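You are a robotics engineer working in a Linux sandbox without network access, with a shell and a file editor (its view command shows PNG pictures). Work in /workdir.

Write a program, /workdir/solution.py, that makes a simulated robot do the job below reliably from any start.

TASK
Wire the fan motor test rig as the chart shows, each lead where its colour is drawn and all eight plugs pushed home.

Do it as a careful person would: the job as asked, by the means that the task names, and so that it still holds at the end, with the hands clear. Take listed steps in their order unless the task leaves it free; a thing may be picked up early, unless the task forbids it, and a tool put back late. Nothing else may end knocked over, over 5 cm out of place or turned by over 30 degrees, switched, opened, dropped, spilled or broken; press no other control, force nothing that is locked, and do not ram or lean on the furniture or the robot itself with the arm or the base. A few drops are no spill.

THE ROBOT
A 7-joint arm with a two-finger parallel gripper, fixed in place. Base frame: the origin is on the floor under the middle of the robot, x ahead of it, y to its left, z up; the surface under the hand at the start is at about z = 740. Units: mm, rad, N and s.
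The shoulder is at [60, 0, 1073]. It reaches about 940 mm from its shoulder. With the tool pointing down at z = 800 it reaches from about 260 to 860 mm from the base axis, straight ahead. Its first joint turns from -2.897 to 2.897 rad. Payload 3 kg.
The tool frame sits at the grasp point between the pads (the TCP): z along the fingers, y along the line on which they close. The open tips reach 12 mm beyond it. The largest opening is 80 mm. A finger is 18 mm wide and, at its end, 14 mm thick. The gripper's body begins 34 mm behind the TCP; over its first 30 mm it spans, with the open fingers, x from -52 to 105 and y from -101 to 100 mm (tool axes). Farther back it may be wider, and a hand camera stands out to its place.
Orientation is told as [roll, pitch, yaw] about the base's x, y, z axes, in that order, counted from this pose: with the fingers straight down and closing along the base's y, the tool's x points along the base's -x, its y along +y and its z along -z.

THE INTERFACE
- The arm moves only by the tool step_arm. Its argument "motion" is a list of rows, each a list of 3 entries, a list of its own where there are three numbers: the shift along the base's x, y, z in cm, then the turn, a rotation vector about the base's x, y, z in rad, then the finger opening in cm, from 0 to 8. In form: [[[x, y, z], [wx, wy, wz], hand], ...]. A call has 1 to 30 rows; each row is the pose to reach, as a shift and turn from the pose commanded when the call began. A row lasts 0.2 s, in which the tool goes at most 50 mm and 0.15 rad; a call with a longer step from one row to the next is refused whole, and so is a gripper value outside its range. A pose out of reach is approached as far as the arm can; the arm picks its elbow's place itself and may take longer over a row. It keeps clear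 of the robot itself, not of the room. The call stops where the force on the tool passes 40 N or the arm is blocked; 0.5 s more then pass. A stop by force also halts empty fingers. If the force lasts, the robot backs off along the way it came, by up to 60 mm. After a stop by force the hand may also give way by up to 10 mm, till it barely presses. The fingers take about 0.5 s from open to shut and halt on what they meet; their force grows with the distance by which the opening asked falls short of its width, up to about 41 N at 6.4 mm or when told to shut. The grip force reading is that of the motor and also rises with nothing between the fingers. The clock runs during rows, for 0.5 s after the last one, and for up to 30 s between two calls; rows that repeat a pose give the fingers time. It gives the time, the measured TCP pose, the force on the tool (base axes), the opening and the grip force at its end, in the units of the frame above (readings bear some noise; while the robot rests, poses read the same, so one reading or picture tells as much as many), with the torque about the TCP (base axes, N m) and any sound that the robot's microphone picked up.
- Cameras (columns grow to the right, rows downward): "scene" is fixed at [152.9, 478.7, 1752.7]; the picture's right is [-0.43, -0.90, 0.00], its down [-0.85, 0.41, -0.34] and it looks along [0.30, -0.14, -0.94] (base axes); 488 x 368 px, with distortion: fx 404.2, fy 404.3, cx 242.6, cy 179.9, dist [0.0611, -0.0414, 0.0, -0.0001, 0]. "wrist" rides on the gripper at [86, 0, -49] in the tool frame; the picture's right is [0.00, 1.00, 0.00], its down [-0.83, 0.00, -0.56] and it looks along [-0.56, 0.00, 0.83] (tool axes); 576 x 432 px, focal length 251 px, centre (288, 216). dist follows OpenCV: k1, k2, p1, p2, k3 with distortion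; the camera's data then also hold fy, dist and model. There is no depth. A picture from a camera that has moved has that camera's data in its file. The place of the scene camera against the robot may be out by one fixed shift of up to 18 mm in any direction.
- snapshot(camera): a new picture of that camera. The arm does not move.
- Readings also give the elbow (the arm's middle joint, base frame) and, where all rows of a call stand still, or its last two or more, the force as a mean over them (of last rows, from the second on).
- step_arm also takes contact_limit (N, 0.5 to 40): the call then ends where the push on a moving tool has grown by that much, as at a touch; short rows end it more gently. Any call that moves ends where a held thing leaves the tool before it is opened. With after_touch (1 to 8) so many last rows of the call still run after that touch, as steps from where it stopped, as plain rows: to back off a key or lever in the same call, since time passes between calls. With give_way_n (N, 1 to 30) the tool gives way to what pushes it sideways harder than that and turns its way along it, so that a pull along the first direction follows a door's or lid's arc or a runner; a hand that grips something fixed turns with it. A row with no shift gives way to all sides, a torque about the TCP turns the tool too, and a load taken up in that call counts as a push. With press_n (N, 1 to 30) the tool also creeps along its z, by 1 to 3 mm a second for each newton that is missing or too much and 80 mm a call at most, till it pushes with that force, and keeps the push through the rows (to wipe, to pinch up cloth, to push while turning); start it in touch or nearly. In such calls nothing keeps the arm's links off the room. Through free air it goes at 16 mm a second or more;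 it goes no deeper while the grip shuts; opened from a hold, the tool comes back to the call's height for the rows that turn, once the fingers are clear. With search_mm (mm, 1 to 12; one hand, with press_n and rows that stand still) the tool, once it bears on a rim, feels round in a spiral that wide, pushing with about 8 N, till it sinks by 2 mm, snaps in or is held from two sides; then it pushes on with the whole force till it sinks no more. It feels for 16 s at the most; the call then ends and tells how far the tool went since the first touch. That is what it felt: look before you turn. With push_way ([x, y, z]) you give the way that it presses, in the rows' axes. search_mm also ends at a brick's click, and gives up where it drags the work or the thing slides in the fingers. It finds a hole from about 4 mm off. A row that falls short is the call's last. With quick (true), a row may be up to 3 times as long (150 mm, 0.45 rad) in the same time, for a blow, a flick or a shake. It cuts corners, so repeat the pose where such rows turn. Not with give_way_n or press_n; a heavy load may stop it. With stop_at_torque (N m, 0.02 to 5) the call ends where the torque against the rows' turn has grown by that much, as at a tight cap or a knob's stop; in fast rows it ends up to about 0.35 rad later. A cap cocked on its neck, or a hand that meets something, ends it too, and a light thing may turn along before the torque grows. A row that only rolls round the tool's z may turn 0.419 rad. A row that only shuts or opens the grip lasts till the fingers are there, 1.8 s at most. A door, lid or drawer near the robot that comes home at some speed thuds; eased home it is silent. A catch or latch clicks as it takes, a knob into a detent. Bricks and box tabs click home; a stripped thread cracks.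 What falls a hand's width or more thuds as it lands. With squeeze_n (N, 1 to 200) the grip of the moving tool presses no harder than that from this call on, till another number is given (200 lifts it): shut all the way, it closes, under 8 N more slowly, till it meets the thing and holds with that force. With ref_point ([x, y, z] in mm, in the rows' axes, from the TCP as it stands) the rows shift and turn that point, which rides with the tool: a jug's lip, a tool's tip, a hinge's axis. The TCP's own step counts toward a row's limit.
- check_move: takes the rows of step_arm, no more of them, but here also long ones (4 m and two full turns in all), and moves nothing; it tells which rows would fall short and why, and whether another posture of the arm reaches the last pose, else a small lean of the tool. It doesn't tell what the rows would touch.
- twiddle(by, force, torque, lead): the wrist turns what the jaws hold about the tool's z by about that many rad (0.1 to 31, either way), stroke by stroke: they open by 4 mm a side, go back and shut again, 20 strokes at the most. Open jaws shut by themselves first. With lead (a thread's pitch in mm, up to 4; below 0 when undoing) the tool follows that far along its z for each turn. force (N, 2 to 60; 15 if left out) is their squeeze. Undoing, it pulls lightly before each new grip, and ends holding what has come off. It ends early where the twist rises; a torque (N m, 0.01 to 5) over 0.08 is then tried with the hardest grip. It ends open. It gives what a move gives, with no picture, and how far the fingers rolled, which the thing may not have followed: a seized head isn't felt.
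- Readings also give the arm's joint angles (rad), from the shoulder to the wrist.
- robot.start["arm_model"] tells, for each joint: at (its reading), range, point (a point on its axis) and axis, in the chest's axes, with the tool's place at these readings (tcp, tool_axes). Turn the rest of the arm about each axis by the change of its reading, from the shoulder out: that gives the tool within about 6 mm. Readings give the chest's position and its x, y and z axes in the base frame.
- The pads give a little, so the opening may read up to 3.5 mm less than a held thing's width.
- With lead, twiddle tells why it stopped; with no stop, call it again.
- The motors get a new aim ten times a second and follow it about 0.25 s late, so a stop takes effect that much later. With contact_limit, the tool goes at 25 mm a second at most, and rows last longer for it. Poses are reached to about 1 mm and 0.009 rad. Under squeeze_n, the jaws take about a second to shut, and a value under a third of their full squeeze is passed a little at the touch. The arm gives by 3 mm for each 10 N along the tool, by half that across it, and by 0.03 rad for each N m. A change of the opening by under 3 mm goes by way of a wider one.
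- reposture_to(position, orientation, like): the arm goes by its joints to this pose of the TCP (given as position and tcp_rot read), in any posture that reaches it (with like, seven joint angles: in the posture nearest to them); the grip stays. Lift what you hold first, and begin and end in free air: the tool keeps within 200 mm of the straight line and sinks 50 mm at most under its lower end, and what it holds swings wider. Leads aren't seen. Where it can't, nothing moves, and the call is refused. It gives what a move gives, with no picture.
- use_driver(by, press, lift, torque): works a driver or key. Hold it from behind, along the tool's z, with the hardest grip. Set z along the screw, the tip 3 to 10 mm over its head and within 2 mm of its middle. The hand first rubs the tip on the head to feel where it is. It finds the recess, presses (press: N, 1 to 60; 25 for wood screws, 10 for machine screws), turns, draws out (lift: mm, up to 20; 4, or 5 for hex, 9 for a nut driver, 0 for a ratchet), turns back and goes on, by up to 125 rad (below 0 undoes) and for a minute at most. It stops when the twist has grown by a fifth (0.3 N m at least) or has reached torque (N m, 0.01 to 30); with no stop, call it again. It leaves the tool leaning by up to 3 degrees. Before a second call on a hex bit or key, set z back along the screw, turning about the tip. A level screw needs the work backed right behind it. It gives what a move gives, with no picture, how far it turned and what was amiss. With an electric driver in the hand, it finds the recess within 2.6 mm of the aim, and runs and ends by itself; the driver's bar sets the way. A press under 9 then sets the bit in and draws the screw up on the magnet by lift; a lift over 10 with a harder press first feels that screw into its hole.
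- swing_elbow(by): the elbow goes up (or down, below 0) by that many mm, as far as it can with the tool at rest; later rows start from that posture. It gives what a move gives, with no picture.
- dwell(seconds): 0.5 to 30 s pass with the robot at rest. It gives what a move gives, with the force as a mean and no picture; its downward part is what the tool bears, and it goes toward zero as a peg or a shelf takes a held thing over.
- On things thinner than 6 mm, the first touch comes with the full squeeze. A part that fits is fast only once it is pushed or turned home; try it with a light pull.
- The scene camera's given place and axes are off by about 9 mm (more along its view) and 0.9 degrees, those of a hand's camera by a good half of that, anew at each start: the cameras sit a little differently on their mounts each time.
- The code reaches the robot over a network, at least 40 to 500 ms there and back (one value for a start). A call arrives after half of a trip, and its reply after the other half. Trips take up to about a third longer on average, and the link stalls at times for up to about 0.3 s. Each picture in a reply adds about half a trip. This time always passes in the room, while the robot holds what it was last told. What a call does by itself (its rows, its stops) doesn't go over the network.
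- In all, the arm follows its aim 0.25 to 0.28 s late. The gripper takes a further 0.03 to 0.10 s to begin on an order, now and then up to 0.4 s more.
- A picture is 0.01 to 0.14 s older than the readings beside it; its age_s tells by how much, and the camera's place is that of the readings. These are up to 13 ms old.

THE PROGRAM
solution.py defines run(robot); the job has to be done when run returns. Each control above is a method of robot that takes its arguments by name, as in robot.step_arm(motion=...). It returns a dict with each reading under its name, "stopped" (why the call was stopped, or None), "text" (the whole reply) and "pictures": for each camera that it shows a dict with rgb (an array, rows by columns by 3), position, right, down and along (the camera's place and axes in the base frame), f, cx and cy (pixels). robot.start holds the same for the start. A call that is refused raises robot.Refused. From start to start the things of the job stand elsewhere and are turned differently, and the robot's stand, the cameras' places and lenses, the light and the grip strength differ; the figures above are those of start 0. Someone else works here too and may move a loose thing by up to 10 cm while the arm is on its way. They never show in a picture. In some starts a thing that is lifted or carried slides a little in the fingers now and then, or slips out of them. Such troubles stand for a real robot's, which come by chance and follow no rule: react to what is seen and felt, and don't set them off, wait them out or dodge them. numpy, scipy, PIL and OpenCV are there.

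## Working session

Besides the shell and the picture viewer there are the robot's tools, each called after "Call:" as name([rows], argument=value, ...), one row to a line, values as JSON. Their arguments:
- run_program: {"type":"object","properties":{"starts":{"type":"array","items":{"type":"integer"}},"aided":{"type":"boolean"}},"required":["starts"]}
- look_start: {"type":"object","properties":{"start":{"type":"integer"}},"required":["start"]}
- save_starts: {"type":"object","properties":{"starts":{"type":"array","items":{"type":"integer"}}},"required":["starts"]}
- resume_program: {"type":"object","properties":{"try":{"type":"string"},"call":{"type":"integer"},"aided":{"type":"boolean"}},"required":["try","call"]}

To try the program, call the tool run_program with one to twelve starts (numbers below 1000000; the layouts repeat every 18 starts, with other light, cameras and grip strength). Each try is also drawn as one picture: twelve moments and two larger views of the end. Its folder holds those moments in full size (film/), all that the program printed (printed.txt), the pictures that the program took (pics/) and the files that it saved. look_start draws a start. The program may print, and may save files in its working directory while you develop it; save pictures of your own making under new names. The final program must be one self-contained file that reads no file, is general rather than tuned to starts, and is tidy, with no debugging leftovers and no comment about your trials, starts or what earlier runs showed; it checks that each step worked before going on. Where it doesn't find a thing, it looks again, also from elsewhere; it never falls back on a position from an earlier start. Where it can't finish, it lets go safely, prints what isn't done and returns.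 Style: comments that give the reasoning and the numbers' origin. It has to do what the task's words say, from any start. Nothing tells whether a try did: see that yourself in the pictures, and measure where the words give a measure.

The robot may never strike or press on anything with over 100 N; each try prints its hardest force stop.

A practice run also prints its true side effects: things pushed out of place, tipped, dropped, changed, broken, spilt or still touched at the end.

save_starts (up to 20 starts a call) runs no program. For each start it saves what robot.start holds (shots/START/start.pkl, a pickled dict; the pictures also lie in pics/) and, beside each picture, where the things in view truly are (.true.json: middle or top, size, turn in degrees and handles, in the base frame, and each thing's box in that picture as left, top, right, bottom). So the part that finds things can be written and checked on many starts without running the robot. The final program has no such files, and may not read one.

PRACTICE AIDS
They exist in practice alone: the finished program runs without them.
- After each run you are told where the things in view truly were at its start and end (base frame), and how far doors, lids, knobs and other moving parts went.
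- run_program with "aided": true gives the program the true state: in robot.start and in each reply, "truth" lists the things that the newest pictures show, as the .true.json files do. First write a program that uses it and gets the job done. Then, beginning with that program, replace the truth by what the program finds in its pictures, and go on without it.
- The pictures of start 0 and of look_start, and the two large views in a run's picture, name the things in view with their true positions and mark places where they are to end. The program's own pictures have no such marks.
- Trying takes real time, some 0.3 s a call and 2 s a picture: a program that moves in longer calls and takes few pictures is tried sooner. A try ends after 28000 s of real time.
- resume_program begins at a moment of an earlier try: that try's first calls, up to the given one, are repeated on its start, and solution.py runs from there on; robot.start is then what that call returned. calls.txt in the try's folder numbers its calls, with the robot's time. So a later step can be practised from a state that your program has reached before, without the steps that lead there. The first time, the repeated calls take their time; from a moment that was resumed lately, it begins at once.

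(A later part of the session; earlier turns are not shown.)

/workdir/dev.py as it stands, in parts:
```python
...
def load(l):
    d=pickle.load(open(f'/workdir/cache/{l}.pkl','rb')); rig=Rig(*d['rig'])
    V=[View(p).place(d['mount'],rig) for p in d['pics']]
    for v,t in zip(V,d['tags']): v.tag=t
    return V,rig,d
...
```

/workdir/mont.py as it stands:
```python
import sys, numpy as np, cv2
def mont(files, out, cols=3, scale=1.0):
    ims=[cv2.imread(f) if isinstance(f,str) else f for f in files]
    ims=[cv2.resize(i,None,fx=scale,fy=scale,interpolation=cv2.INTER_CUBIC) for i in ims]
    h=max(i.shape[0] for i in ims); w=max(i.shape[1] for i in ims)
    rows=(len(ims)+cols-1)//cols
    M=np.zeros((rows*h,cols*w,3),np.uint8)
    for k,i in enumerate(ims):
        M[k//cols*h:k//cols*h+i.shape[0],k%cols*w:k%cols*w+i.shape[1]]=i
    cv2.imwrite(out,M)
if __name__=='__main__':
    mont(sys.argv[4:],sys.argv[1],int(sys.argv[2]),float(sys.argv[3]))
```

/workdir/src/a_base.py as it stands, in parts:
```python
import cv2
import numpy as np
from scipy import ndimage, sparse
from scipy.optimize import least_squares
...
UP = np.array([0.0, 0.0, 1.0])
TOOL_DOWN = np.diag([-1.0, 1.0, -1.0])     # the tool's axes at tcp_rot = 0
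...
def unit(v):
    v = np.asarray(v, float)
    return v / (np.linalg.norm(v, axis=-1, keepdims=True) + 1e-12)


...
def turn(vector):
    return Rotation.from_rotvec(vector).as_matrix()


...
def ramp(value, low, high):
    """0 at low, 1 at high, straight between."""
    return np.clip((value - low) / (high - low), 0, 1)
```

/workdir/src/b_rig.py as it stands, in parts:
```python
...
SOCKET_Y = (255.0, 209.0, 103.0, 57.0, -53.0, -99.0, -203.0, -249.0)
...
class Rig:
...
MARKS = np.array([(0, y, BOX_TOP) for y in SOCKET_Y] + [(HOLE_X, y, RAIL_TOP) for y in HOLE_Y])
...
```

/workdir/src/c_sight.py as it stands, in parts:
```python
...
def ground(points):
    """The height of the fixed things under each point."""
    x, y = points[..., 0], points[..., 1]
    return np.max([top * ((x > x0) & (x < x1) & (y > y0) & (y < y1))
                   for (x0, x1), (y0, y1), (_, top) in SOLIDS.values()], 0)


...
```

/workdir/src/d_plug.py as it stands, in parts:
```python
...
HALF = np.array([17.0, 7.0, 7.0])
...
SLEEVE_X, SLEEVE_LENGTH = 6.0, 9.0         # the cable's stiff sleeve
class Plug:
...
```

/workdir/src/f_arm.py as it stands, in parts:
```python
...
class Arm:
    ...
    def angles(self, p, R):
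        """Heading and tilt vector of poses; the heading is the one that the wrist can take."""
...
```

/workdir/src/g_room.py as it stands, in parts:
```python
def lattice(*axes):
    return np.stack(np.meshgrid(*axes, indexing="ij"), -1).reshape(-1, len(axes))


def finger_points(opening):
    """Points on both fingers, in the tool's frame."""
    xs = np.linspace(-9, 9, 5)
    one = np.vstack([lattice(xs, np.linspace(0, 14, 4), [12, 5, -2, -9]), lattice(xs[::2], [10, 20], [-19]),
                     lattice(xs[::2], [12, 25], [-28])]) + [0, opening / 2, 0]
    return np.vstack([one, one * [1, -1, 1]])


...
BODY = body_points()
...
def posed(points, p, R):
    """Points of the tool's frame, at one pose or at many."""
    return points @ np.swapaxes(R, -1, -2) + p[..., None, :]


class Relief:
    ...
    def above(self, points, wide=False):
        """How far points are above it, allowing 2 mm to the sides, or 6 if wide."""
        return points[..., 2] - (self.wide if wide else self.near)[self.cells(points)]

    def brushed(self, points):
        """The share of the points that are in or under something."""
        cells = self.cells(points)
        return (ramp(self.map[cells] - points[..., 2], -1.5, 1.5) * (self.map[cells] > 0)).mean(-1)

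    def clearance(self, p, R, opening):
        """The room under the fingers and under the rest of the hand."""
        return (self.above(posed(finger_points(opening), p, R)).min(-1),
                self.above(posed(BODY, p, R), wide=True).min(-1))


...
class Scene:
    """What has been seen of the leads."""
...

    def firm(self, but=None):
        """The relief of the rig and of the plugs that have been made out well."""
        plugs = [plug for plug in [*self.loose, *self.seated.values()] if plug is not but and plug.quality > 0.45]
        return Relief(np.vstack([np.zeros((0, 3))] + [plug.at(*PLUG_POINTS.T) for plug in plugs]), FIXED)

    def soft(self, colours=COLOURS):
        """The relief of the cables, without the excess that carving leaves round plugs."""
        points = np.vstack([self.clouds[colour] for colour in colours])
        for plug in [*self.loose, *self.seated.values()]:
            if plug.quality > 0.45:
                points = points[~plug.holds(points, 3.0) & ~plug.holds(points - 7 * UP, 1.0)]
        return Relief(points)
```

View /workdir/v/m.png

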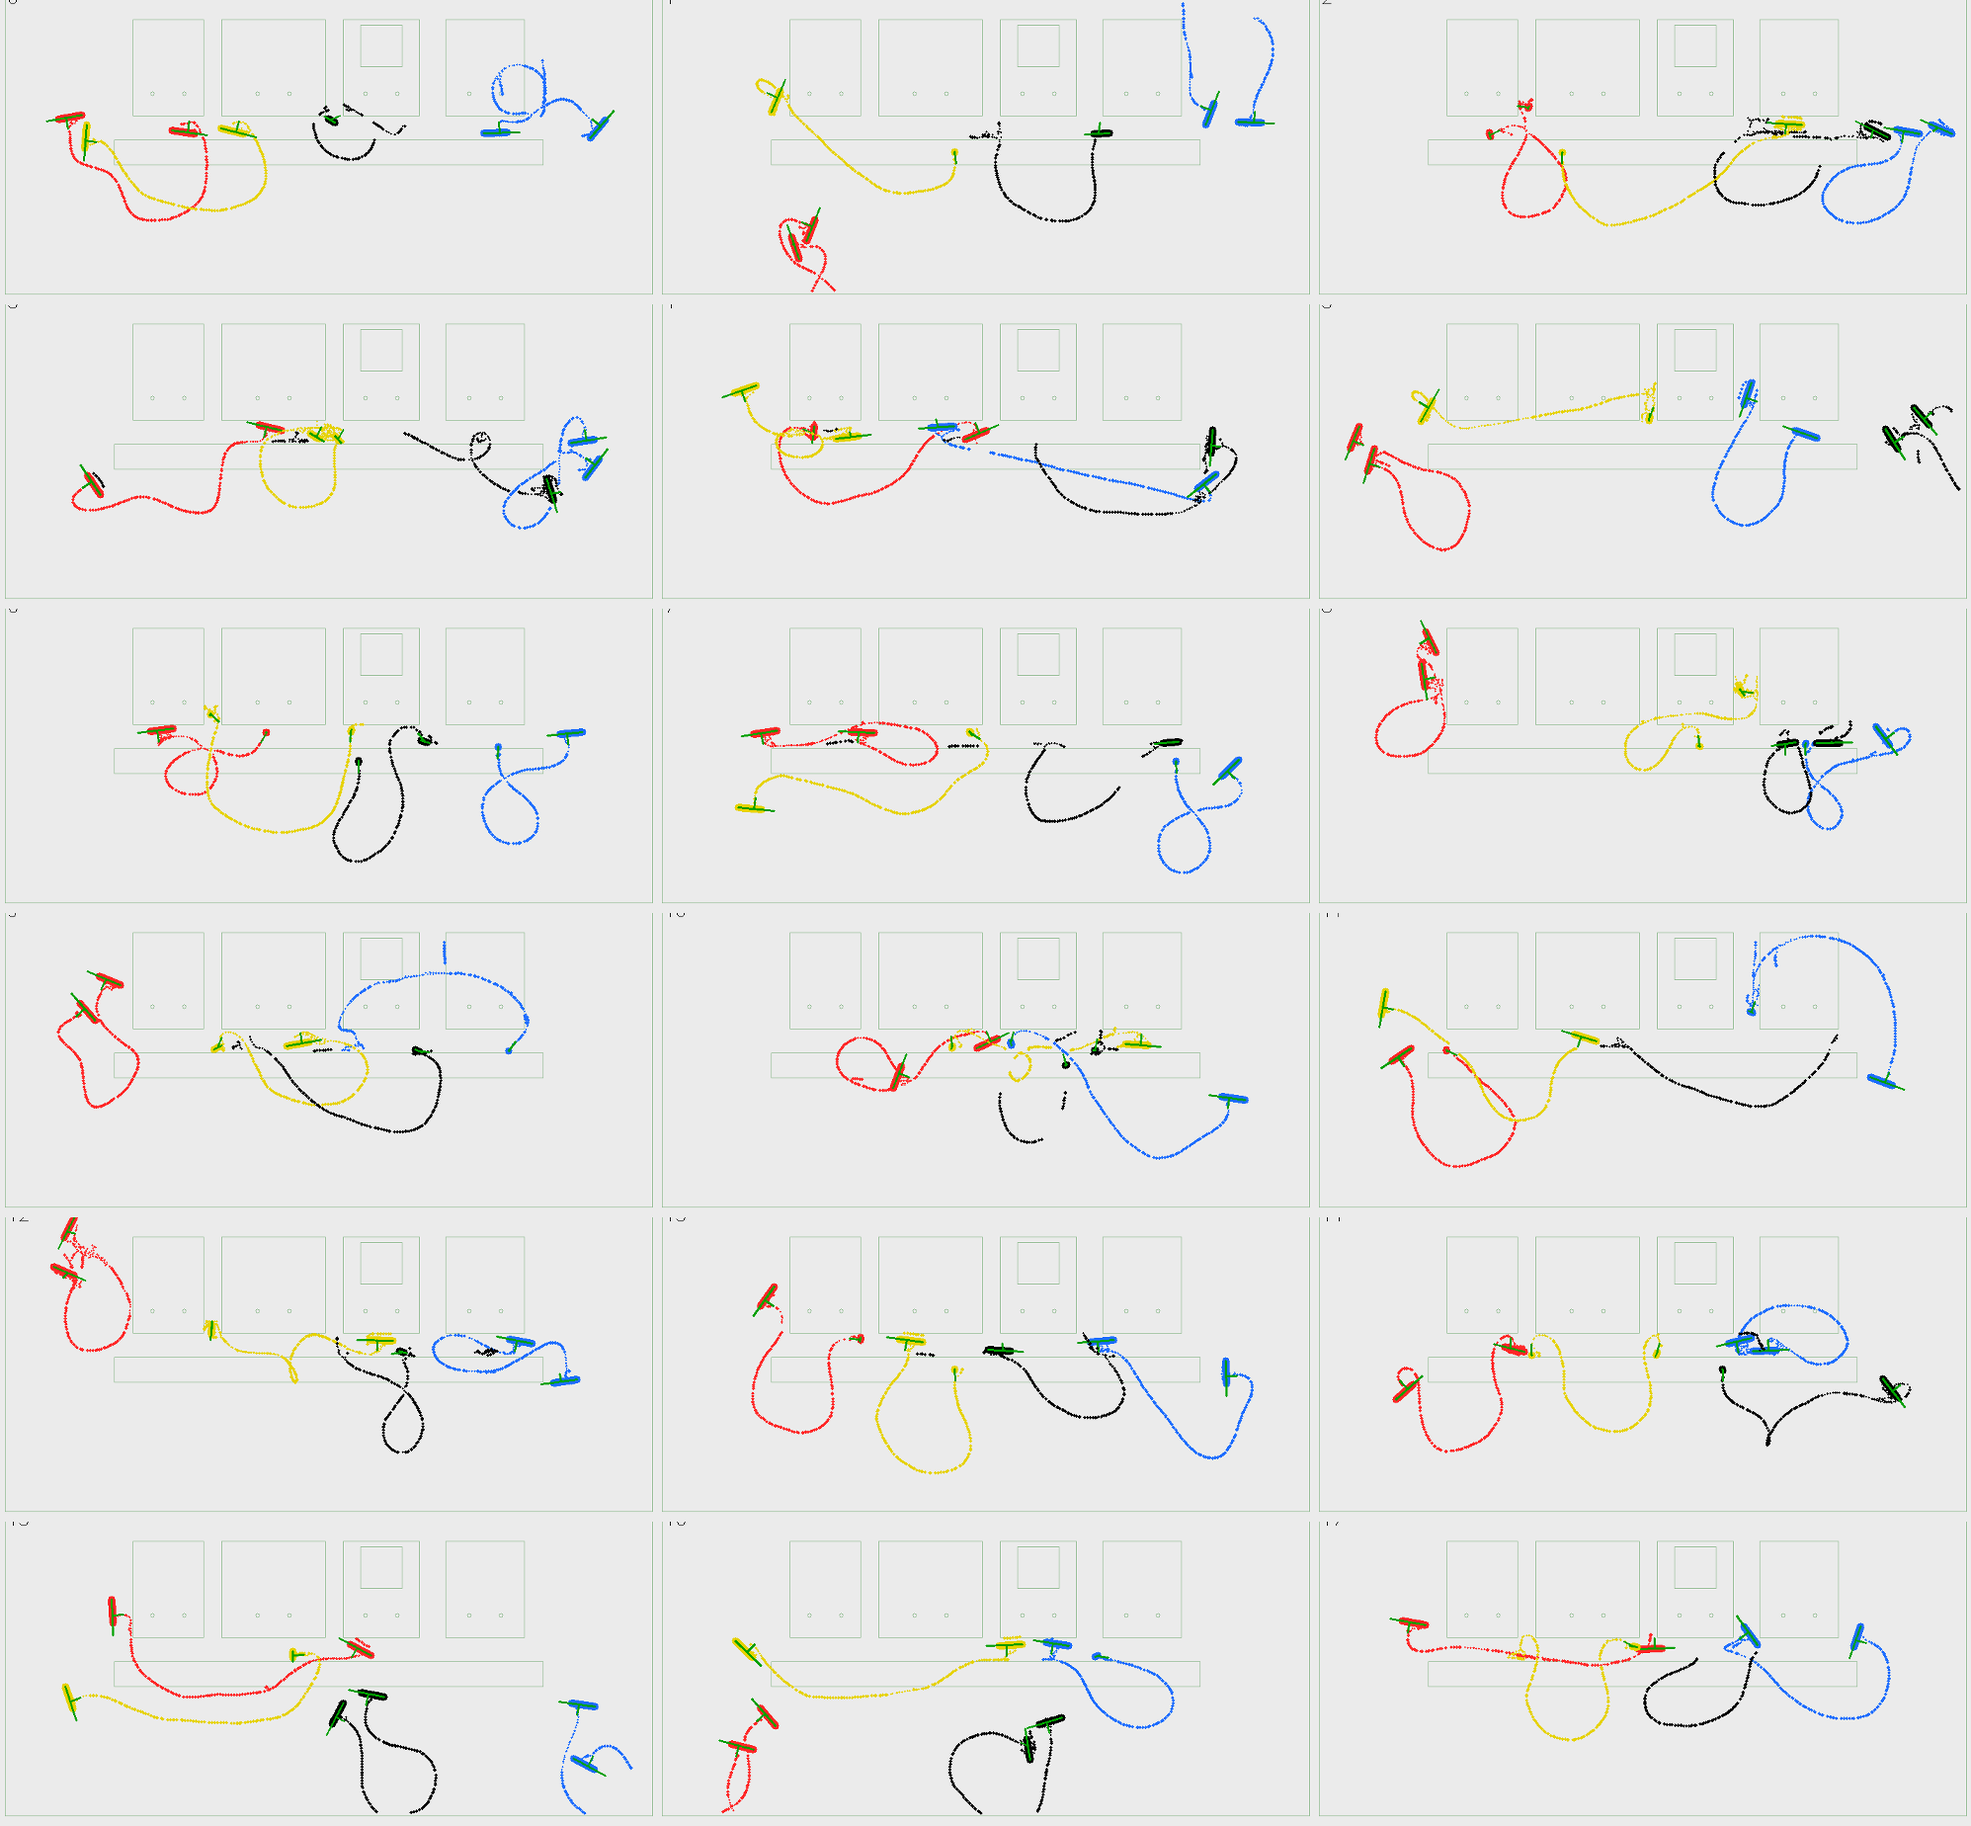

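```bash
cd /workdir && cat t7.py; ls runs/010_start54/pics | head -30; cat runs/008_start15/solution.py | tail -60; cat runs/008_start15/printed.txt | cut -c1-400 | tail -40
```

```text
from dev import *
for l in range(18):
    V,rig,d=load(l); LL=pickle.load(open(glob.glob(f"runs/*_start{d['s']}/log.pkl")[-1],'rb'))
    rel=np.mean([(View(x['pic']).told[1]-x['p'])@x['R'] for x in LL],0); rr=np.mean([turn_of(CAMERA_AXES.T@x['R'].T@View(x['pic']).told[0]) for x in LL],0)*1000
    S={}
    for v in V[2:14]:
        su,h=cast(v); su[hand_mask(v,80)]=-1
        lg=np.log(v.rgb.astype('f4')+4); tb=np.median(lg[su==0],0); lg=lg-tb
        f=np.dstack([lg[...,0]-lg[...,1],lg[...,1]-lg[...,2],lg.mean(-1)])
        S.setdefault('tb',[]).append([tb[0]-tb[1],tb[1]-tb[2],tb.mean()])
        for n in('rail','supply','meter'):
            if (su==SURFACE[n]).sum()>2000: S.setdefault(n,[]).append(np.median(f[su==SURFACE[n]],0))
        for o in d['T']:
            c=(np.array(o['centre'])-[*rig.t[:2],740])@rig.R; px=v.project(c).astype(int)
            if (px>10).all() and px[0]<560 and px[1]<400 and su[px[1],px[0]]>=0 and h[px[1],px[0]]<c[2]:
                w=f[px[1]-8:px[1]+9,px[0]-8:px[0]+9].reshape(-1,3); k={'red':w[:,0],'yel':w[:,1],'blu':-w[:,0]-w[:,1],'bla':-w[:,2]}[o['name'][:3]]
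                S.setdefault(o['name'][:3],[]).append(w[np.argsort(k)[-80:-30]].mean(0))
    print(l,np.round(rel),np.round(rr),*[f'{k}{np.median(S[k],0)}' for k in('tb','rail','supply','meter','red','yel','blu','bla')])
000_scene.json
000_scene.png
000_wrist.json
000_wrist.png
002_wrist.json
002_wrist.png
005_wrist.json
005_wrist.png
007_wrist.json
007_wrist.png
010_wrist.json
010_wrist.png
012_wrist.json
012_wrist.png
014_wrist.json
014_wrist.png
017_wrist.json
017_wrist.png
019_wrist.json
019_wrist.png
023_wrist.json
023_wrist.png
026_wrist.json
026_wrist.png
028_wrist.json
028_wrist.png
030_wrist.json
030_wrist.png
033_wrist.json
033_wrist.png
import pickle,time
class A:
    def __init__(s,robot):
        s.robot=robot; s.r=robot.start; s.g=8; s.log=[]; s.cp=s.p; s.cR=s.R
    @property
    def p(s): return np.array(s.r['position'],float)
    @property
    def R(s): return Rotation.from_euler('xyz',s.r['tcp_rot']).as_matrix()@TOOL_DOWN
    def go(s,p=None,R=None,g=None,v=40,w=0.12,hold=0,**kw):
        p=s.cp if p is None else np.array(p,float); R=s.cR if R is None else R
        if g is not None: s.g=g
        while True:
            d=p-s.cp; rv=turn_of(R@s.cR.T)
            n=max(1,int(np.ceil(max(np.linalg.norm(d)/v,np.linalg.norm(rv)/w))))
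            m=min(n,30-hold)
            rows=[[list(d*(i+1)/n/10),list(rv*(i+1)/n),s.g] for i in range(m)]
            rows+=[rows[-1]]*hold
            s.r=s.robot.step_arm(motion=rows,**kw)
            s.cp=s.cp+d*m/n; s.cR=turn(rv*m/n)@s.cR
            if s.r['stopped'] or np.linalg.norm(s.cp-s.p)>6:
                print('STOP',s.r['stopped'],s.cp-s.p); s.cp=s.p; s.cR=s.R; return s.r
            if m==n: return s.r
    def snap(s,cam='wrist',tag=''):
        r=s.robot.snapshot(camera=cam)
        s.log.append(dict(cam=cam,tag=tag,pic=r['pictures'][cam],p=s.p,R=s.R,cp=s.cp,cR=s.cR,truth=r.get('truth'),r={k:v for k,v in r.items() if k!='pictures'}))
        return View(r['pictures'][cam])
    def save(s): pickle.dump(s.log,open('log.pkl','wb'))
CAM=np.array([86.,0,-49])
def run(robot):
    a=A(robot)
    rig=Rig(538.6,502.3,740,np.radians(45))
    rad=np.radians
    def show(t): print(t,rig.R.T@(a.p-rig.t),a.r['force'],a.r.get('mean force'),a.r['grip_width'],a.r['finger_force'],a.r.get('sound'),[ (rig.R.T@(np.array(x['centre'])-rig.t),x['yaw']-45,x['tilt']) for x in a.r.get('truth',[]) if x['name']=='yellow plug'])
    np.set_printoptions(precision=1,suppress=True)
    d=np.array([np.cos(rad(199)),np.sin(rad(199)),0]); tail=np.array([-104.5,380.5,7])
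    R=tool_axes(rad(19),0); p=tail+9*d+[0,0,7]
    def go(p,R,**k): return a.go(rig.to_base(p),rig.R@R,**k)
    go(p+[0,0,120],R,g=3); go(p+[0,0,30],R); a.snap()
    go(p,R,v=5); show('down'); 
    a.go(g=0,hold=4); show('shut'); a.snap()
    go(p+[0,0,40],R,v=10); show('up'); a.snap(); a.snap('scene')
    d=np.array([-1.,0,0]); tail=np.array([-210,280,7.]); p=tail+9*d+[0,0,7]; R=tool_axes(0)
    go(p+[0,0,40],R,v=20); go(p,R,v=5); show('placed'); a.snap()
    a.go(g=3,hold=4); show('open'); go(p+[0,0,60],R,v=10);a.snap(); a.snap('scene'); show('left')
    R=tool_axes(0,rad(45)); p=tail+7.5*d+[0,0,9.5]
    go(p+[0,0,40],R); a.snap()
    go(p,R,v=5); show('down'); a.snap()
    a.go(g=0,hold=4); show('shut'); a.snap()
    go(p+[0,0,80],R,v=10); show('up'); a.snap(); a.snap('scene')
    if a.r['grip_width']<5: return a.save()
    tip=R.T@(tail+52*d-p); axis=R.T@d
    R2=tool_axes(0,rad(-45)); s=np.array([0,255,52.])
    go(s+[-100,20,40]-R2@tip,R2,v=20,w=0.1); show('turned'); a.snap(); a.snap('scene')
    go(s+[0,0,8]-R2@tip,R2,v=20); show('over'); a.snap(); a.snap('scene')
    go(s+[0,0,-3]-R2@tip,R2,v=1.5,contact_limit=2); show('touch'); a.snap()
    r=robot.step_arm(motion=[[[0,0,0],[0,0,0],0]]*10,press_n=15,search_mm=5,push_way=[0,0,-1]); a.r=r; a.cp=a.p; a.cR=a.R; print(r['text']); show('search'); a.snap(); a.snap('scene')
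    a.go(g=2.4,hold=3); show('open'); a.snap()
    a.go(a.p-60*a.R[:,2],v=10); show('back'); a.snap(); a.snap('scene')
    go([-150,200,200],tool_axes(0,0),g=8); a.snap(); show('end')
    a.save()
down [-112.9  377.    15. ] [-0.2, -0.2, -0.1] None 30.1 0.0 None [(array([-126.5,  367.9,    7. ]), 100.0, 90), (array([-56.5,  47.6,  28. ]), 11.0, 15)]
shut [-113.   376.9   15. ] [0.1, 0.2, -0.8] [0.0, 0.12, -0.08] 13.0 37.5 None [(array([-127.2,  367.2,    8. ]), 119.0, 90), (array([-53.7,  46.2,  25. ]), 6.0, 12)]
up [-113.1  377.8   53.3] [0.6, -0.3, -0.8] None 13.0 36.9 None [(array([-127.2,  368.6,   46. ]), 122.0, 90), (array([-53.7,  47.6,  25. ]), 6.0, 12)]
placed [-218.8  279.6   14.1] [0.0, -0.4, 0.5] None 13.0 37.0 None [(array([-235.4,  274.6,    7. ]), 101.0, 90), (array([-49.4,  61.7,  14. ]), 6.0, 66)]
open [-218.8  279.6   14.1] [-0.1, 0.1, 0.4] [0.15, -0.15, 0.25] 30.2 0.1 None [(array([-236.1,  272.4,    7. ]), 97.0, 90), (array([-49.4,  61.7,  14. ]), 6.0, 65)]
left [-218.8  279.7   74.6] [0.4, -0.7, 0.7] None 30.2 0.0 None [(array([-237.5,  273.9,    7. ]), 98.0, 90), (array([-50.1,  62.4,  14. ]), 6.0, 66)]
down [-217.4  280.    17. ] [1.0, -0.4, 0.1] None 30.2 0.0 None [(array([-237.5,  273.9,    7. ]), 98.0, 90)]
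shut [-217.2  280.2   17.4] [1.4, 0.2, 1.5] [0.15, 0.05, 1.37] 13.1 37.5 None [(array([-241.1,  276. ,    8. ]), 133.0, 92)]
up [-217.7  280.5   96.5] [-0.5, -1.0, -0.2] None 13.1 36.6 None [(array([-241.8,  276.7,   87. ]), 132.0, 92)]
turned [-108.4  272.3  135.6] [-0.2, -0.6, -0.2] None 13.1 36.4 None [(array([-98.9, 268.2, 111. ]), 2.0, 2), (array([-50.1,  62.4,  14. ]), 5.0, 65)]
over [-10.8 255.1 104.8] [0.3, 0.2, 0.3] None 13.1 36.8 None [(array([ -1.3, 251.2,  81. ]), 2.0, 2), (array([-49.4,  61.7,  14. ]), 6.0, 66)]
STOP stopped in row 4: the force on the tool changed by as much as was asked; the commanded pose now lies on the row's line, as far along as the tool got [ 0.6  0.9 -8.6]
touch [-10.5 254.8 102.1] [0.1, -0.1, 0.6] None 13.1 37.0 None [(array([ -0.6, 250.5,  78. ]), 2.0, 2), (array([-49.4,  61.7,  14. ]), 6.0, 66)]
time: 43.5
position: [350.9, 676.2, 823.9]
tcp_rot: [-0.004, -0.81, 0.782]
force: [0.0, 0.2, 1.1]
mean force: [0.79, -0.17, 7.02]
torque: [-0.04, -0.05, 0.0]
grip_width: 13.1
finger_force: 36.5
joint angles: [1.778, 1.019, -0.827, 1.747, -0.869, -0.223, 1.649]
elbow: [59.0, 305.9, 1190.6]
joints allow a turn about the tool's z of: [4.189, -5.76]
the tool went since the first touch: [0.2, 1.2, -17.8]
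chest position: [-0.1, 0.2, 1073.0]
chest axes: [[1.0, 0.0, 0.0], [0.0, 1.0, 0.0], [0.0, 0.0, 1.0]]
heard: snap
stopped in row 10: it sank and bears again, or is held from two sides; the commanded pose is now the measured one
search [ -9.8 255.7  83.9] [0.0, 0.2, 1.1] [0.79, -0.17, 7.02] 13.1 36.5 None [(array([  1.5, 251.2,  60. ]), 1.0, 0), (array([-49.4,  61.7,  14. ]), 6.0, 65)]
open [ -9.8 255.7  83.9] [0.7, 0.9, 0.1] [0.2, -0.02, 0.12] 24.1 0.1 None [(array([  1.5, 251.2,  60. ]), 1.0, 0), (array([-49.4,  61.7,  14. ]), 6.0, 65)]
back [-53.1 255.8 124.7] [0.1, -0.2, -0.7] None 24.1 0.0 None [(array([  1.5, 251.2,  60. ]), 1.0, 0), (array([-49.4,  61.7,  14. ]), 6.0, 65)]
end [-151.2  199.8  199.8] [-0.3, -0.8, 0.6] None 80.0 0.0 None [(array([  1.5, 251.2,  60. ]), 1.0, 0), (array([-49.4,  61.7,  14. ]), 6.0, 65)]
```

```bash
cd /workdir
cat > src/e_cable.py <<'E'
LEAD_LENGTH = 430.0                        # between the sleeves, traced in pictures


class Cable:
    """The middle line of one lead's carved points, as beads with their directions."""

    def __init__(self, points, plugs):
        for plug in plugs:
            points = points[~plug.holds(points, 3.0)]
        self.beads, self.ways, self.girth = np.zeros((0, 3)), np.zeros((0, 3)), np.zeros(0)
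        if len(points) < 20:
            return
        tree = cKDTree(points)
        seeds = points[np.unique(np.floor(points / 4.0), axis=0, return_index=True)[1]]
        rows = []
        for seed in seeds:
            for _ in range(2):
                near = points[tree.query_ball_point(seed, 9.0)]
                spread, axes = np.linalg.eigh(np.cov(near.T, bias=True))
                way, offset = axes[:, 2], near.mean(0) - seed
                seed = seed + offset - way * (offset @ way)
            if len(near) >= 6 and spread[2] > 6:
                rows.append([*seed, *way, np.sqrt(max(spread[0] + spread[1], 0))])
        if not rows:
            return
        rows = np.array(rows)
        rows = rows[np.unique(np.floor(rows[:, :3] / 4.0), axis=0, return_index=True)[1]]
        # Specks that are shorter than a plug are noise.
        _, part = csgraph.connected_components(self.links(rows[:, :3], 8.0))
        long = [k for k in np.unique(part) if np.linalg.norm(np.ptp(rows[part == k, :3], axis=0)) > 20]
        rows = rows[np.isin(part, long)]
        self.beads, self.ways, self.girth = rows[:, :3], rows[:, 3:6], rows[:, 6]

    @staticmethod
    def links(beads, reach):
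        tree = cKDTree(beads)
        return tree.sparse_distance_matrix(tree, reach).tocsr()

    def along(self, point):
        """The distance from a point to each bead, following the cable over gaps of up to 8 cm."""
        beads = np.vstack([self.beads, point])
        bridges = csgraph.minimum_spanning_tree(np.linalg.norm(beads[:, None] - beads, axis=-1) + 1e-3)
        graph = self.links(beads, 9.0).maximum(bridges.multiply(bridges < 80 + 0 * bridges.max()) if False else
                                               bridges - bridges.multiply(bridges > 80))
        return csgraph.dijkstra(graph, directed=False, indices=len(beads) - 1)[:-1]

    def far_end(self, point):
        """The bead that is farthest along the cable from a point, and that distance."""
        along = np.nan_to_num(self.along(point), posinf=-1)
        return self.beads[np.argmax(along)], along.max()

    def core(self):
        """A bead of the longest unbroken piece."""
        _, part = csgraph.connected_components(self.links(self.beads, 9.0))
        return self.beads[np.argmax(part == np.argmax(np.bincount(part)))]
E
python - <<'E'
import re
s=open('/workdir/src/e_cable.py').read()
s=s.replace("""bridges.multiply(bridges < 80 + 0 * bridges.max()) if False else
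                                               bridges - bridges.multiply(bridges > 80))""","bridges - bridges.multiply(bridges > 80))")
open('/workdir/src/e_cable.py','w').write(s)
s=open('/workdir/src/a_base.py').read()
s=s.replace("import cv2\n","from itertools import product\nfrom types import SimpleNamespace\n\nimport cv2\n").replace("ndimage, sparse","ndimage")
open('/workdir/src/a_base.py','w').write(s)
E
cat > src/h_plan.py <<'E'
PLUG_OPENING, CABLE_OPENING = 26.0, 15.0   # some 6 mm of play on either side
SOCKETS = MARKS[:len(SOCKET_Y)]
PIN_DOWN = np.array([[0.0, 1.0, 0.0], [0.0, 0.0, -1.0], [-1.0, 0.0, 0.0]])


def make_holds():
    """Ways to hold a plug by two sides: the tool's pose in the plug's frame, a cost and a kind.

    The slant is the angle between the fingers and the pin. The camera stays on the
    pin's side. Near 45 degrees one hold serves both on the table and over a socket."""
    pad, pin, holds = lattice(np.arange(-8.5, 9), [0], np.arange(-8.5, 12)), np.eye(3)[0], []
    kinds = product(range(4), np.radians([0, 15, 30, 42, 48, 55, 70, 90, 110]))
    for (kind, (face, slant)), place, lift in product(enumerate(kinds), (-14, -12, -10, -8, -5, -2),
                                                      (0, 3, 5.5, 7, 8.2, 9.4, 10.6)):
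        down = turn(face * np.pi / 2 * pin)[:, 2]
        x, z = np.sin(slant) * pin - np.cos(slant) * down, np.cos(slant) * pin + np.sin(slant) * down
        p, R = place * pin - lift * down, np.column_stack([x, np.cross(z, x), z])
        covered = posed(pad, p, R)
        area = (np.abs(covered) < HALF).all(1).sum()
        on_sleeve = face % 2 == 0 and np.hypot(covered[:, 0] - SLEEVE_X, covered[:, 2]).min() < 5.5
        if area >= 90 and not on_sleeve:
            holds.append((p, R, ramp(area, 220, 60), kind))
    return [np.array(column) for column in zip(*holds)]


HOLD_P, HOLD_R, HOLD_COST, HOLD_KIND = make_holds()


def carried(centres, frames, hold):
    """The tool's poses that put a plug, held thus, at these poses."""
    return centres + (frames @ hold[0][..., None])[..., 0], frames @ hold[1]


def cheapest(steps):
    return min((step for step in steps if step and step.cost < np.inf), key=lambda step: step.cost, default=None)


class Planner:
    """Rates grasps and places in the scene as last seen. A cost of 1 is a fair risk."""

    def __init__(self, arm, scene, wiring, failures):
        self.arm, self.scene, self.wiring, self.failures = arm, scene, wiring, failures
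        self.firm, self.soft = scene.firm(), scene.soft()

    def free_sockets(self, colour):
        return [socket for socket in self.wiring[colour] if socket not in self.scene.seated]

    def pose_cost(self, p, R, opening, firm):
        """Infinite where the hand would hit something or can't reach."""
        fingers, body = firm.clearance(p, R, opening)
        strain = self.arm.strain(p, R)
        pressed = -self.soft.above(posed(BODY, p, R)).min(-1)
        cost = strain + 0.3 * ramp(body, 15, 4) + 0.5 * ramp(pressed, 0, 30)
        return np.where((fingers > 0.8) & (body > 4) & (strain < 1), cost, np.inf)

    def failed_here(self, p, R):
        """A charge for each earlier failure with much the same pose."""
        return sum(ramp(np.linalg.norm(p - q, axis=-1), 40, 10) * (0.3 + ramp((R * S).sum((-1, -2)), 2.6, 2.95))
                   for q, S in self.failures)

    def grasps(self, plug):
        """The best grasp of each kind. The fingers square up a plug that is turned by up to 25 degrees."""
        hold, roll = lattice(np.arange(len(HOLD_P)), np.radians([-24, -12, 0, 12, 24])).T
        hold = hold.astype(int)
        p, R = carried(plug.centre, plug.R @ turn(np.outer(roll, [1, 0, 0])), (HOLD_P[hold], HOLD_R[hold]))
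        downward = (R[:, 2, 2] < -0.6) & (np.abs(R[:, 2, 1]) < 0.4)
        p, R, hold, roll = p[downward], R[downward], hold[downward], roll[downward]
        low = self.firm.above(posed(finger_points(PLUG_OPENING)[::4], p, R)).min(-1) < 0
        p, R, hold, roll = p[~low], R[~low], hold[~low], roll[~low]
        if not len(p):
            return []
        cables = sum(self.soft.brushed(posed(finger_points(opening), p, R)) for opening in (0, PLUG_OPENING))
        cost = (HOLD_COST[hold] + 3 * roll ** 2 + 4 * cables + self.failed_here(p, R)
                + self.pose_cost(p, R, PLUG_OPENING, self.firm))
        order = np.argsort(cost)
        return [SimpleNamespace(cost=cost[k], colour=plug.colour, plug=plug, at=plug.centre, p=p[k], R=R[k],
                                hold=(HOLD_P[hold[k]], HOLD_R[hold[k]]))
                for k in order[np.unique(HOLD_KIND[hold[order]], return_index=True)[1]] if cost[k] < np.inf]

    def seat(self, hold, socket, firm):
        """The best pose of the tool with the plug home in this socket."""
        frames = turn(np.outer(np.radians(np.arange(0, 360, 10)), UP)) @ PIN_DOWN
        p, R = carried(SOCKETS[socket] + HALF[0] * UP, frames, hold)
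        # The cable should leave towards the front, and not across a socket that is still free.
        ways = frames[:, :, 1]
        cost = self.pose_cost(p, R, PLUG_OPENING, firm) + 0.5 * (1 + ways[:, 0])
        for other in set(range(len(SOCKETS))) - {socket, *self.scene.seated}:
            apart = SOCKETS[other] - SOCKETS[socket]
            cost += (np.linalg.norm(apart) < 60) * ramp(ways @ unit(apart) + 0.5 * ways[:, 0], 0.3, 1.0)
        cost += 0.4 * np.abs(self.arm.angles(p, R)[0])
        best = np.argmin(cost)
        return SimpleNamespace(cost=cost[best], p=p[best], R=R[best], socket=socket)

    def other_end(self, plug):
        others = [other for other in self.scene.all_plugs() if other.colour == plug.colour and other is not plug]
        return others[0] if others else None

    def insertion(self, plug):
        """The best way to take this plug straight to one of its sockets."""
        firm, other, steps = self.scene.firm(but=plug), self.other_end(plug), []
        sockets = self.free_sockets(plug.colour)
        for grasp, socket in product(self.grasps(plug), sockets):
            if grasp.hold[1][0, 2] < 0.5:
                continue
            seat = self.seat(grasp.hold, socket, firm)
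            twist = abs(self.arm.angles(grasp.p, grasp.R)[0] - self.arm.angles(seat.p, seat.R)[0])
            cost = grasp.cost + seat.cost + 0.15 * twist + 2 * self.scene.covered(socket, but=plug.colour)
            if len(sockets) == 2 and other:
                # A taut lead would drag its other plug over the rail.
                cost += 3 * ramp(np.linalg.norm(other.centre - SOCKETS[socket]), 0.75 * LEAD_LENGTH, LEAD_LENGTH)
                cost += 0.5 * ((plug.centre[1] > other.centre[1]) != (socket == min(sockets)))
            steps.append(SimpleNamespace(**{**vars(grasp), "cost": cost}, kind="insert", seat=seat))
        return cheapest(steps)

    def spot_cost(self, spots, colour, start, other):
        """How fit places on the open table are for the plug that is now at start.

        other is where the lead's other end is."""
        sockets = self.free_sockets(colour)
        socket = min(sockets) if start[1] > other[1] else max(sockets)
        cost = np.abs(spots[:, 1] - 0.85 * SOCKET_Y[socket] - 0.15 * other[1]) / 200
        for plug in self.scene.loose:
            if np.linalg.norm(plug.centre - start) > 1:
                cost += 2 * ramp(np.linalg.norm(spots - plug.centre, axis=1), 130, 50)
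        for name, points in self.scene.clouds.items():
            if name != colour and len(points):
                cost += ramp(cKDTree(points[:, :2]).query(spots[:, :2])[0], 45, 10)
        apart = np.linalg.norm(spots - other, axis=1)
        return cost + ramp(apart, 0.7 * LEAD_LENGTH, 0.9 * LEAD_LENGTH) * (10 if len(sockets) == 1 else 1)

    def landing(self, plug, hold):
        """Where to lay a held plug, pin towards the robot, so that the slanted hand gets at it."""
        x, y, way = lattice([-205, -225], np.arange(-340, 341, 20), np.radians([-50, -25, 0, 25, 50])).T
        # The side that the fingers point to goes down.
        down = unit(hold[1][:, 2] * [0, 1, 1] - hold[1][:, 0] * [0, 1, 1] * hold[1][0, 2])
        frames = turn(np.outer(way, UP)) @ np.array([[-1, 0, 0], np.cross(down, [1, 0, 0]), -down])
        spots = np.column_stack([x, y, np.full(len(x), HALF[2] + 1.5 + SLEEVE_LENGTH * max(down[1], 0))])
        p, R = carried(spots, frames, hold)
        other = self.other_end(plug) or plug
        cost = (self.spot_cost(spots, plug.colour, plug.centre, other.centre) + 0.3 * np.abs(way)
                + self.pose_cost(p + 3 * UP, R, PLUG_OPENING, self.scene.firm(but=plug)))
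        best = np.argmin(cost)
        return SimpleNamespace(cost=cost[best], p=p[best], R=R[best])

    def removal(self, plug):
        """The best way to take this plug to the open table."""
        grasps = sorted((grasp for grasp in self.grasps(plug) if grasp.hold[1][0, 2] < 0.8), key=lambda g: g.cost)
        return cheapest(SimpleNamespace(**vars(grasp), kind="move", landing=self.landing(plug, grasp.hold))
                        for grasp in grasps[:1])

    def loose_ends(self, colour):
        """Each loose end of a lead: where it is last seen, how much cable may be hidden
        beyond that, where the other end is, and its plug if that has been made out."""
        plugs = [plug for plug in self.scene.all_plugs() if plug.colour == colour and plug.known]
        cable = Cable(self.scene.clouds[colour], plugs)
        ends = [(plug.sleeve, 0.0, plug) for plug in plugs]
        if len(plugs) < 2 and len(cable.beads):
            first = plugs[0].sleeve if plugs else cable.far_end(cable.core())[0]
            last, seen = cable.far_end(first)
            hidden = np.clip((LEAD_LENGTH - seen) * (1 if plugs else 0.7), 20, 170)
            ends += [(point, hidden, None) for point in (last, first)[:2 - len(plugs)]]
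        return [SimpleNamespace(colour=colour, cable=cable, at=point, hidden=hidden, plug=plug, other=ends[k - 1][0])
                for k, (point, hidden, plug) in enumerate(ends) if plug not in self.scene.seated.values()]

    def fetch(self, end, near=None):
        """The best way to lift an end out by its cable and lay it on the open table."""
        cable = end.cable
        along = cable.along(end.at)
        usable = (along + end.hidden > 15) & (along + end.hidden < LEAD_LENGTH - 60) & (cable.girth < 3.2)
        if near is not None:
            usable &= np.linalg.norm(cable.beads - near, axis=1) < 45
        if not usable.any():
            return None
        bead, turned, pitch = lattice(np.flatnonzero(usable), np.radians([-25, 0, 25, 155, 180, 205]),
                                      np.radians([0, 25])).T
        bead = bead.astype(int)
        at, way = cable.beads[bead], cable.ways[bead]
        at[:, 2] = np.maximum(at[:, 2], ground(at) + 2)
        R = (turn(np.outer(np.arctan2(way[:, 1], way[:, 0]) + turned, UP))
             @ turn(np.outer(pitch, [0, 1, 0])) @ TOOL_DOWN)
        # The cable should lie 8 mm above the fingertips, as far as what is under them allows.
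        p = at - 4 * R[:, :, 2]
        fingers, body = self.firm.clearance(p, R, CABLE_OPENING)
        rise = np.maximum(np.maximum(0.9 - fingers, 4.1 - body), 0)
        p = p + rise[:, None] * UP
        strangers = self.scene.soft([colour for colour in COLOURS if colour != end.colour])
        hang = along[bead] + end.hidden
        cost = (0.8 * ramp(rise, 3, 7) + np.where(rise > 8.5, np.inf, 0) + np.abs(hang - 55) / 120
                + np.abs(np.sin(turned)) + 0.7 * pitch + ramp(cable.girth[bead], 2.2, 3.2) + way[:, 2] ** 2
                + 8 * strangers.brushed(posed(finger_points(0), p, R))
                + 3 * self.soft.brushed(posed(finger_points(CABLE_OPENING + 2), p, R))
                + self.pose_cost(p, R, CABLE_OPENING, self.firm) + self.failed_here(p, R))
        k = np.argmin(cost)
        step = SimpleNamespace(cost=cost[k], kind="fetch", colour=end.colour, end=end, at=at[k], p=p[k], R=R[k],
                               hang=hang[k], grounded=rise[k] > 4 and at[k, 2] < ground(at[k]) + 4)
        # The plug lands first; the hand then comes down on a slant, towards the other end.
        x, y, side = lattice([-185, -205], np.arange(-340, 341, 20), [-1, 1]).T
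        spots = np.column_stack([x, y, np.zeros(len(x))])
        rests = spots + np.outer(side, [0, 0.8 * step.hang, 0])
        start = end.plug.centre if end.plug else end.at
        cost = (self.spot_cost(spots, end.colour, start, end.other) + 0.6 * (side * (end.other[1] - y) < 0)
                + 5 * ramp(np.abs(rests[:, 1]), 330, 370))
        step.spot, step.rest = spots[np.argmin(cost)], rests[np.argmin(cost)]
        return cheapest([step])
E
python - <<'E'
s=open('/workdir/src/g_room.py').read()
s=s.replace('''    def firm(self, but=None):
        """The relief of the rig and of the plugs that have been made out well."""
        plugs = [plug for plug in [*self.loose, *self.seated.values()] if plug is not but and plug.quality > 0.45]
''','''    def all_plugs(self):
        return [*self.loose, *self.seated.values()]

    def covered(self, socket, but=None):
        """Whether a cable lies where a plug in this socket would stand."""
        off = np.vstack([points for colour, points in self.clouds.items() if colour != but]) - MARKS[socket]
        return ((np.hypot(off[:, 0], off[:, 1]) < HALF[1]) & (off[:, 2] > 0) & (off[:, 2] < 40)).sum() > 4

    def firm(self, but=None):
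        """The relief of the rig and of the plugs that have been made out well."""
        plugs = [plug for plug in self.all_plugs() if plug is not but and plug.known]
''')
s=s.replace('''        for plug in [*self.loose, *self.seated.values()]:
            if plug.quality > 0.45:
''','''        for plug in self.all_plugs():
            if plug.known:
''')
open('/workdir/src/g_room.py','w').write(s)
s=open('/workdir/src/d_plug.py').read()
s=s.replace('''    @property
    def axis(self):''','''    @property
    def known(self):
        return self.quality > 0.45

    @property
    def axis(self):''')
open('/workdir/src/d_plug.py','w').write(s)
E
cat > t13.py <<'E'
from dev import *
class FakeRobot: start=dict(tcp_rot=[0,0,0],position=[200,400,1000])
W=dict(red=[1,2],yellow=[0,4],blue=[5,6],black=[3,7])
print(len(HOLD_P),np.linalg.det(PIN_DOWN))
def desc(arm,s):
    if not s: return '-'
    h,t,_=arm.angles(s.p,s.R); o='%.1f h%d t%d'%(s.cost,np.degrees(h),np.degrees(np.linalg.norm(t)))
    if s.kind!='fetch': o+=' a%d'%round(np.degrees(np.arccos(s.hold[1][0,2])))
    if s.kind=='insert': o+=' s%d h%d'%(s.seat.socket,np.degrees(arm.angles(s.seat.p,s.seat.R)[0]))
    if s.kind=='fetch': o+=' hang%d z%d'%(s.hang,s.at[2])
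    return o
for l in map(int,sys.argv[1].split(',')):
    d=pickle.load(open(f'/workdir/cache/{l}.pkl','rb')); arm=Arm(FakeRobot); arm.use(Rig(*d['rig']))
    sc=Scene(); C,PP=pickle.load(open(f'cache/cloud{l}.pkl','rb')); sc.clouds=C; sc.loose=[Plug(*p[:4]) for p in PP]
    t=time.time(); pl=Planner(arm,sc,W,[])
    for c in COLOURS:
        for e in pl.loose_ends(c):
            print(l,c[:3],np.round(e.at).astype(int),'t%d'%np.degrees(np.arccos(-e.plug.axis[2])) if e.plug else 'hid%d'%e.hidden,'| I',desc(arm,e.plug and pl.insertion(e.plug)),'| M',desc(arm,e.plug and pl.removal(e.plug)),'| F',desc(arm,pl.fetch(e)))
    print('time',time.time()-t)
E
OMP_NUM_THREADS=1 python t13.py 0,1,2,5,10,15
```

```text
1070 1.0
0 red [-51 377   4] t88 | I - | M - | F 0.2 h70 t0 hang64 z25
0 red [-41 202   7] t91 | I - | M - | F 0.4 h178 t0 hang95 z25
0 yel [-70 336   7] t90 | I - | M - | F 0.1 h32 t0 hang44 z29
0 yel [-40 129   7] t91 | I - | M - | F 0.4 h-3 t0 hang97 z23
0 blu [ -41 -247    8] t89 | I - | M - | F 0.9 h0 t0 hang107 z58
0 blu [ -37 -381    4] t87 | I - | M - | F 0.7 h-72 t0 hang46 z35
0 bla [-17 -22  52] hid113 | I - | M - | F 1.3 h97 t0 hang142 z71
0 bla [-20   4  56] hid113 | I - | M - | F 0.8 h120 t0 hang130 z61
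time 2.1776280403137207
1 red [-186  265    8] t87 | I - | M - | F 0.4 h26 t0 hang38 z34
1 red [-219  279   26] t90 | I 1.9 h200 t36 a55 s1 h0 | M 1.1 h197 t20 a110 | F 0.3 h173 t0 hang71 z9
1 yel [  0 315   6] t80 | I - | M - | F 0.7 h76 t0 hang62 z41
1 yel [-101   43   34] t1 | I 0.5 h5 t40 a42 s0 h0 | M 0.0 h5 t40 a42 | F 0.5 h97 t0 hang77 z6
1 blu [ -26 -389    7] t90 | I - | M - | F 1.0 h-37 t0 hang92 z18
1 blu [ -19 -312    6] t85 | I - | M 1.6 h157 t11 a90 | F 1.0 h-37 t0 hang24 z18
1 bla [ -60 -165   52] hid20 | I - | M - | F 0.1 h-20 t0 hang62 z34
1 bla [-60   4  84] hid20 | I - | M - | F 1.0 h12 t0 hang151 z21
time 2.5840249061584473
2 red [-53 206  32] t9 | I 0.8 h26 t6 a15 s1 h-40 | M 0.2 h25 t32 a42 | F 0.5 h161 t0 hang119 z24
2 red [-19 181  37] t4 | I 1.2 h-95 t4 a0 s2 h0 | M - | F 0.5 h161 t0 hang117 z24
2 yel [-101  117   34] t0 | I 0.6 h-3 t15 a15 s4 h0 | M 0.2 h-3 t42 a42 | F 0.3 h40 t0 hang68 z9
2 yel [ -59 -207   18] t91 | I - | M - | F 1.1 h122 t0 hang157 z13
2 blu [ -70 -375    3] t88 | I - | M - | F 0.7 h-81 t0 hang55 z10
2 blu [ -54 -420   24] t70 | I - | M - | F 1.2 h125 t0 hang134 z3
2 bla [ -65 -331   19] t100 | I - | M - | F 1.5 h-66 t0 hang53 z25
2 bla [-106 -256   23] hid20 | I - | M - | F 0.3 h132 t0 hang57 z17
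time 3.074324369430542
5 red [-69 404   3] t91 | I - | M 1.0 h-21 t1 a90 | F 0.1 h66 t0 hang66 z39
5 red [-100  379    5] t84 | I - | M - | F 0.0 h190 t0 hang53 z11
5 yel [-14 -16  34] t10 | I - | M - | F 0.6 h-79 t0 hang57 z56
5 yel [ -6 323  10] t87 | I 2.2 h152 t32 a55 s0 h-49 | M 0.7 h151 t18 a70 | F 0.8 h76 t0 hang39 z27
5 blu [ -52 -230   25] t90 | I - | M - | F 0.2 h-25 t0 hang37 z45
5 blu [  -6 -165   12] t95 | I - | M - | F 0.7 h-5 t0 hang58 z20
5 bla [ -22 -417   14] t95 | I - | M - | F 0.9 h47 t0 hang110 z34
5 bla [ -56 -377    4] t87 | I - | M 1.0 h32 t2 a90 | F 0.5 h47 t0 hang44 z34
time 1.9853174686431885
10 red [-102  110   34] t85 | I 1.4 h159 t43 a42 s1 h50 | M 0.4 h159 t4 a90 | F 0.1 h31 t0 hang49 z45
10 red [-36  -1  11] t82 | I - | M - | F 1.0 h142 t0 hang94 z24
10 yel [ -40 -226   13] t96 | I - | M - | F 1.2 h-68 t0 hang38 z31
10 yel [-43  49  32] t4 | I 1.9 h2 t11 a15 s4 h9 | M 0.5 h13 t38 a42 | F 1.1 h-20 t0 hang157 z54
10 blu [-148 -350   12] t89 | I - | M 0.5 h-97 t2 a90 | F 0.1 h-57 t0 hang51 z8
10 blu [-38 -40  31] t7 | I 1.3 h-12 t21 a15 s5 h-9 | M 0.8 h-14 t48 a42 | F 0.9 h32 t0 hang162 z21
10 bla [ -69 -112   33] t3 | I 0.8 h-74 t3 a0 s3 h50 | M 0.2 h16 t43 a42 | F 0.4 h-11 t0 hang55 z28
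10 bla [-126  -22   35] hid170 | I - | M - | F 1.0 h-15 t0 hang170 z34
time 3.4956703186035156
15 red [  1 296   6] t87 | I - | M - | F 0.3 h182 t0 hang55 z20
15 red [-61 -34  13] t91 | I - | M - | F 1.2 h130 t0 hang103 z25
15 yel [-57  36  31] t16 | I 1.4 h4 t38 a55 s0 h-49 | M 0.3 h4 t38 a55 | F 0.4 h137 t0 hang102 z15
15 yel [-120  358    3] t90 | I - | M 0.8 h18 t2 a90 | F 0.8 h83 t0 hang24 z6
15 blu [-205 -382    4] t87 | I 3.0 h62 t39 a48 s6 h-30 | M 1.9 h62 t39 a48 | F 1.2 h-96 t0 hang39 z19
15 blu [-145 -360    9] t87 | I - | M 1.1 h-98 t2 a90 | F 1.3 h35 t0 hang131 z3
15 bla [-130  -55    5] t90 | I - | M - | F 0.1 h43 t0 hang56 z7
15 bla [-154  -22   17] t89 | I - | M - | F 0.0 h5 t0 hang56 z8
time 2.5159435272216797
```

```bash
cd /workdir && cat > t14.py <<'E'
from dev import *
class FakeRobot: start=dict(tcp_rot=[0,0,0],position=[200,400,1000])
W=dict(red=[1,2],yellow=[0,4],blue=[5,6],black=[3,7])
for l in (0,1,15,16):
    d=pickle.load(open(f'/workdir/cache/{l}.pkl','rb')); arm=Arm(FakeRobot); arm.use(Rig(*d['rig']))
    sc=Scene(); C,PP=pickle.load(open(f'cache/cloud{l}.pkl','rb')); sc.clouds=C; sc.loose=[Plug(*p[:4]) for p in PP]
    pl=Planner(arm,sc,W,[])
    for plug in sc.loose:
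        if plug.centre[0]>-110 and abs(plug.centre[1])<300: continue
        hold, roll = lattice(np.arange(len(HOLD_P)), np.radians([-24, -12, 0, 12, 24])).T
        hold = hold.astype(int)
        p, R = carried(plug.centre, plug.R @ turn(np.outer(roll, [1, 0, 0])), (HOLD_P[hold], HOLD_R[hold]))
        downward = (R[:, 2, 2] < -0.6) & (np.abs(R[:, 2, 1]) < 0.4)
        p, R, hold, roll = p[downward], R[downward], hold[downward], roll[downward]
        f,b=pl.firm.clearance(p,R,PLUG_OPENING); f0,b0=FIXED.clearance(p,R,PLUG_OPENING); st=arm.strain(p,R)
        print(l,plug.colour,plug.centre,'ax',plug.axis,'y',plug.R[:,1],len(p),'fing',(f>.8).sum(),(f0>.8).sum(),'body',(b>4).sum(),(b0>4).sum(),'strain',(st<1).sum(),'all',((f>.8)&(b>4)&(st<1)).sum())
E
python t14.py
```

```text
0 red [-34.47 373.47   5.36] ax [-0.17  0.99 -0.02] y [-0.98 -0.17 -0.1 ] 452 fing 0 8 body 183 183 strain 353 all 0
0 yellow [-62.67 351.03   7.71] ax [-1.    0.08  0.01] y [-0.08 -1.   -0.04] 452 fing 1 51 body 91 91 strain 252 all 0
0 blue [ -51.8  -389.37    6.55] ax [ 0.76 -0.65 -0.04] y [ 0.64  0.75 -0.16] 452 fing 34 35 body 0 0 strain 344 all 0
1 red [-197.94  252.46    8.69] ax [ 0.93 -0.37 -0.05] y [ 0.37  0.93 -0.03] 452 fing 0 83 body 215 217 strain 452 all 0
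1 red [-223.52  275.02    9.99] ax [0.95 0.32 0.01] y [-0.05  0.1   0.99] 1008 fing 36 189 body 565 565 strain 1008 all 34
1 yellow [-11.87 303.19   6.82] ax [ 0.9  -0.4  -0.16] y [ 0.4   0.91 -0.01] 506 fing 0 0 body 46 46 strain 479 all 0
1 blue [ -41.93 -382.59    4.87] ax [-0.05 -1.    0.01] y [ 0.99 -0.05  0.12] 452 fing 4 4 body 28 28 strain 452 all 0
1 blue [ -30.04 -324.57    7.09] ax [ 0.92 -0.37 -0.08] y [ 0.37  0.93 -0.02] 452 fing 25 25 body 25 25 strain 452 all 3
15 red [  5.87 312.58   5.39] ax [-1.   -0.04 -0.05] y [ 0.04 -1.    0.09] 452 fing 0 0 body 0 0 strain 192 all 0
15 yellow [-119.32  375.22    5.39] ax [-0.95 -0.32  0.02] y [ 0.31 -0.94 -0.16] 452 fing 8 8 body 175 186 strain 268 all 8
15 blue [-215.65 -369.76    7.7 ] ax [-0.48 -0.88 -0.04] y [ 0.85 -0.46 -0.25] 339 fing 55 55 body 109 131 strain 339 all 28
15 blue [-130.25 -368.25    5.5 ] ax [ 0.14  0.99 -0.04] y [-0.97  0.15  0.21] 339 fing 28 32 body 87 87 strain 339 all 12
15 black [-115.67  -63.88    6.73] ax [0.19 0.98 0.01] y [-0.98  0.19 -0.08] 452 fing 0 0 body 50 50 strain 452 all 0
15 black [-142.35  -13.49    7.1 ] ax [-0.89  0.46 -0.02] y [-0.37 -0.71  0.6 ] 113 fing 0 0 body 0 3 strain 113 all 0
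16 red [-190.48  351.31   10.81] ax [ 0.25  0.94 -0.24] y [-0.97  0.25 -0.07] 524 fing 239 255 body 267 267 strain 0 all 0
16 red [-147.48  314.43    7.02] ax [0.75 0.66 0.04] y [-0.65  0.74  0.17] 436 fing 25 30 body 181 181 strain 377 all 23
16 yellow [-49.51 349.03   7.54] ax [-0.7  -0.71  0.1 ] y [ 0.71 -0.7  -0.  ] 291 fing 28 33 body 64 64 strain 123 all 0
16 black [-194.44  -62.32   16.43] ax [ 0.87  0.15 -0.47] y [0.28 0.63 0.72] 628 fing 0 531 body 406 406 strain 20 all 0
16 black [-153.56  -93.91    6.69] ax [-0.28  0.96 -0.01] y [-0.95 -0.27  0.16] 452 fing 24 33 body 72 135 strain 452 all 12
```

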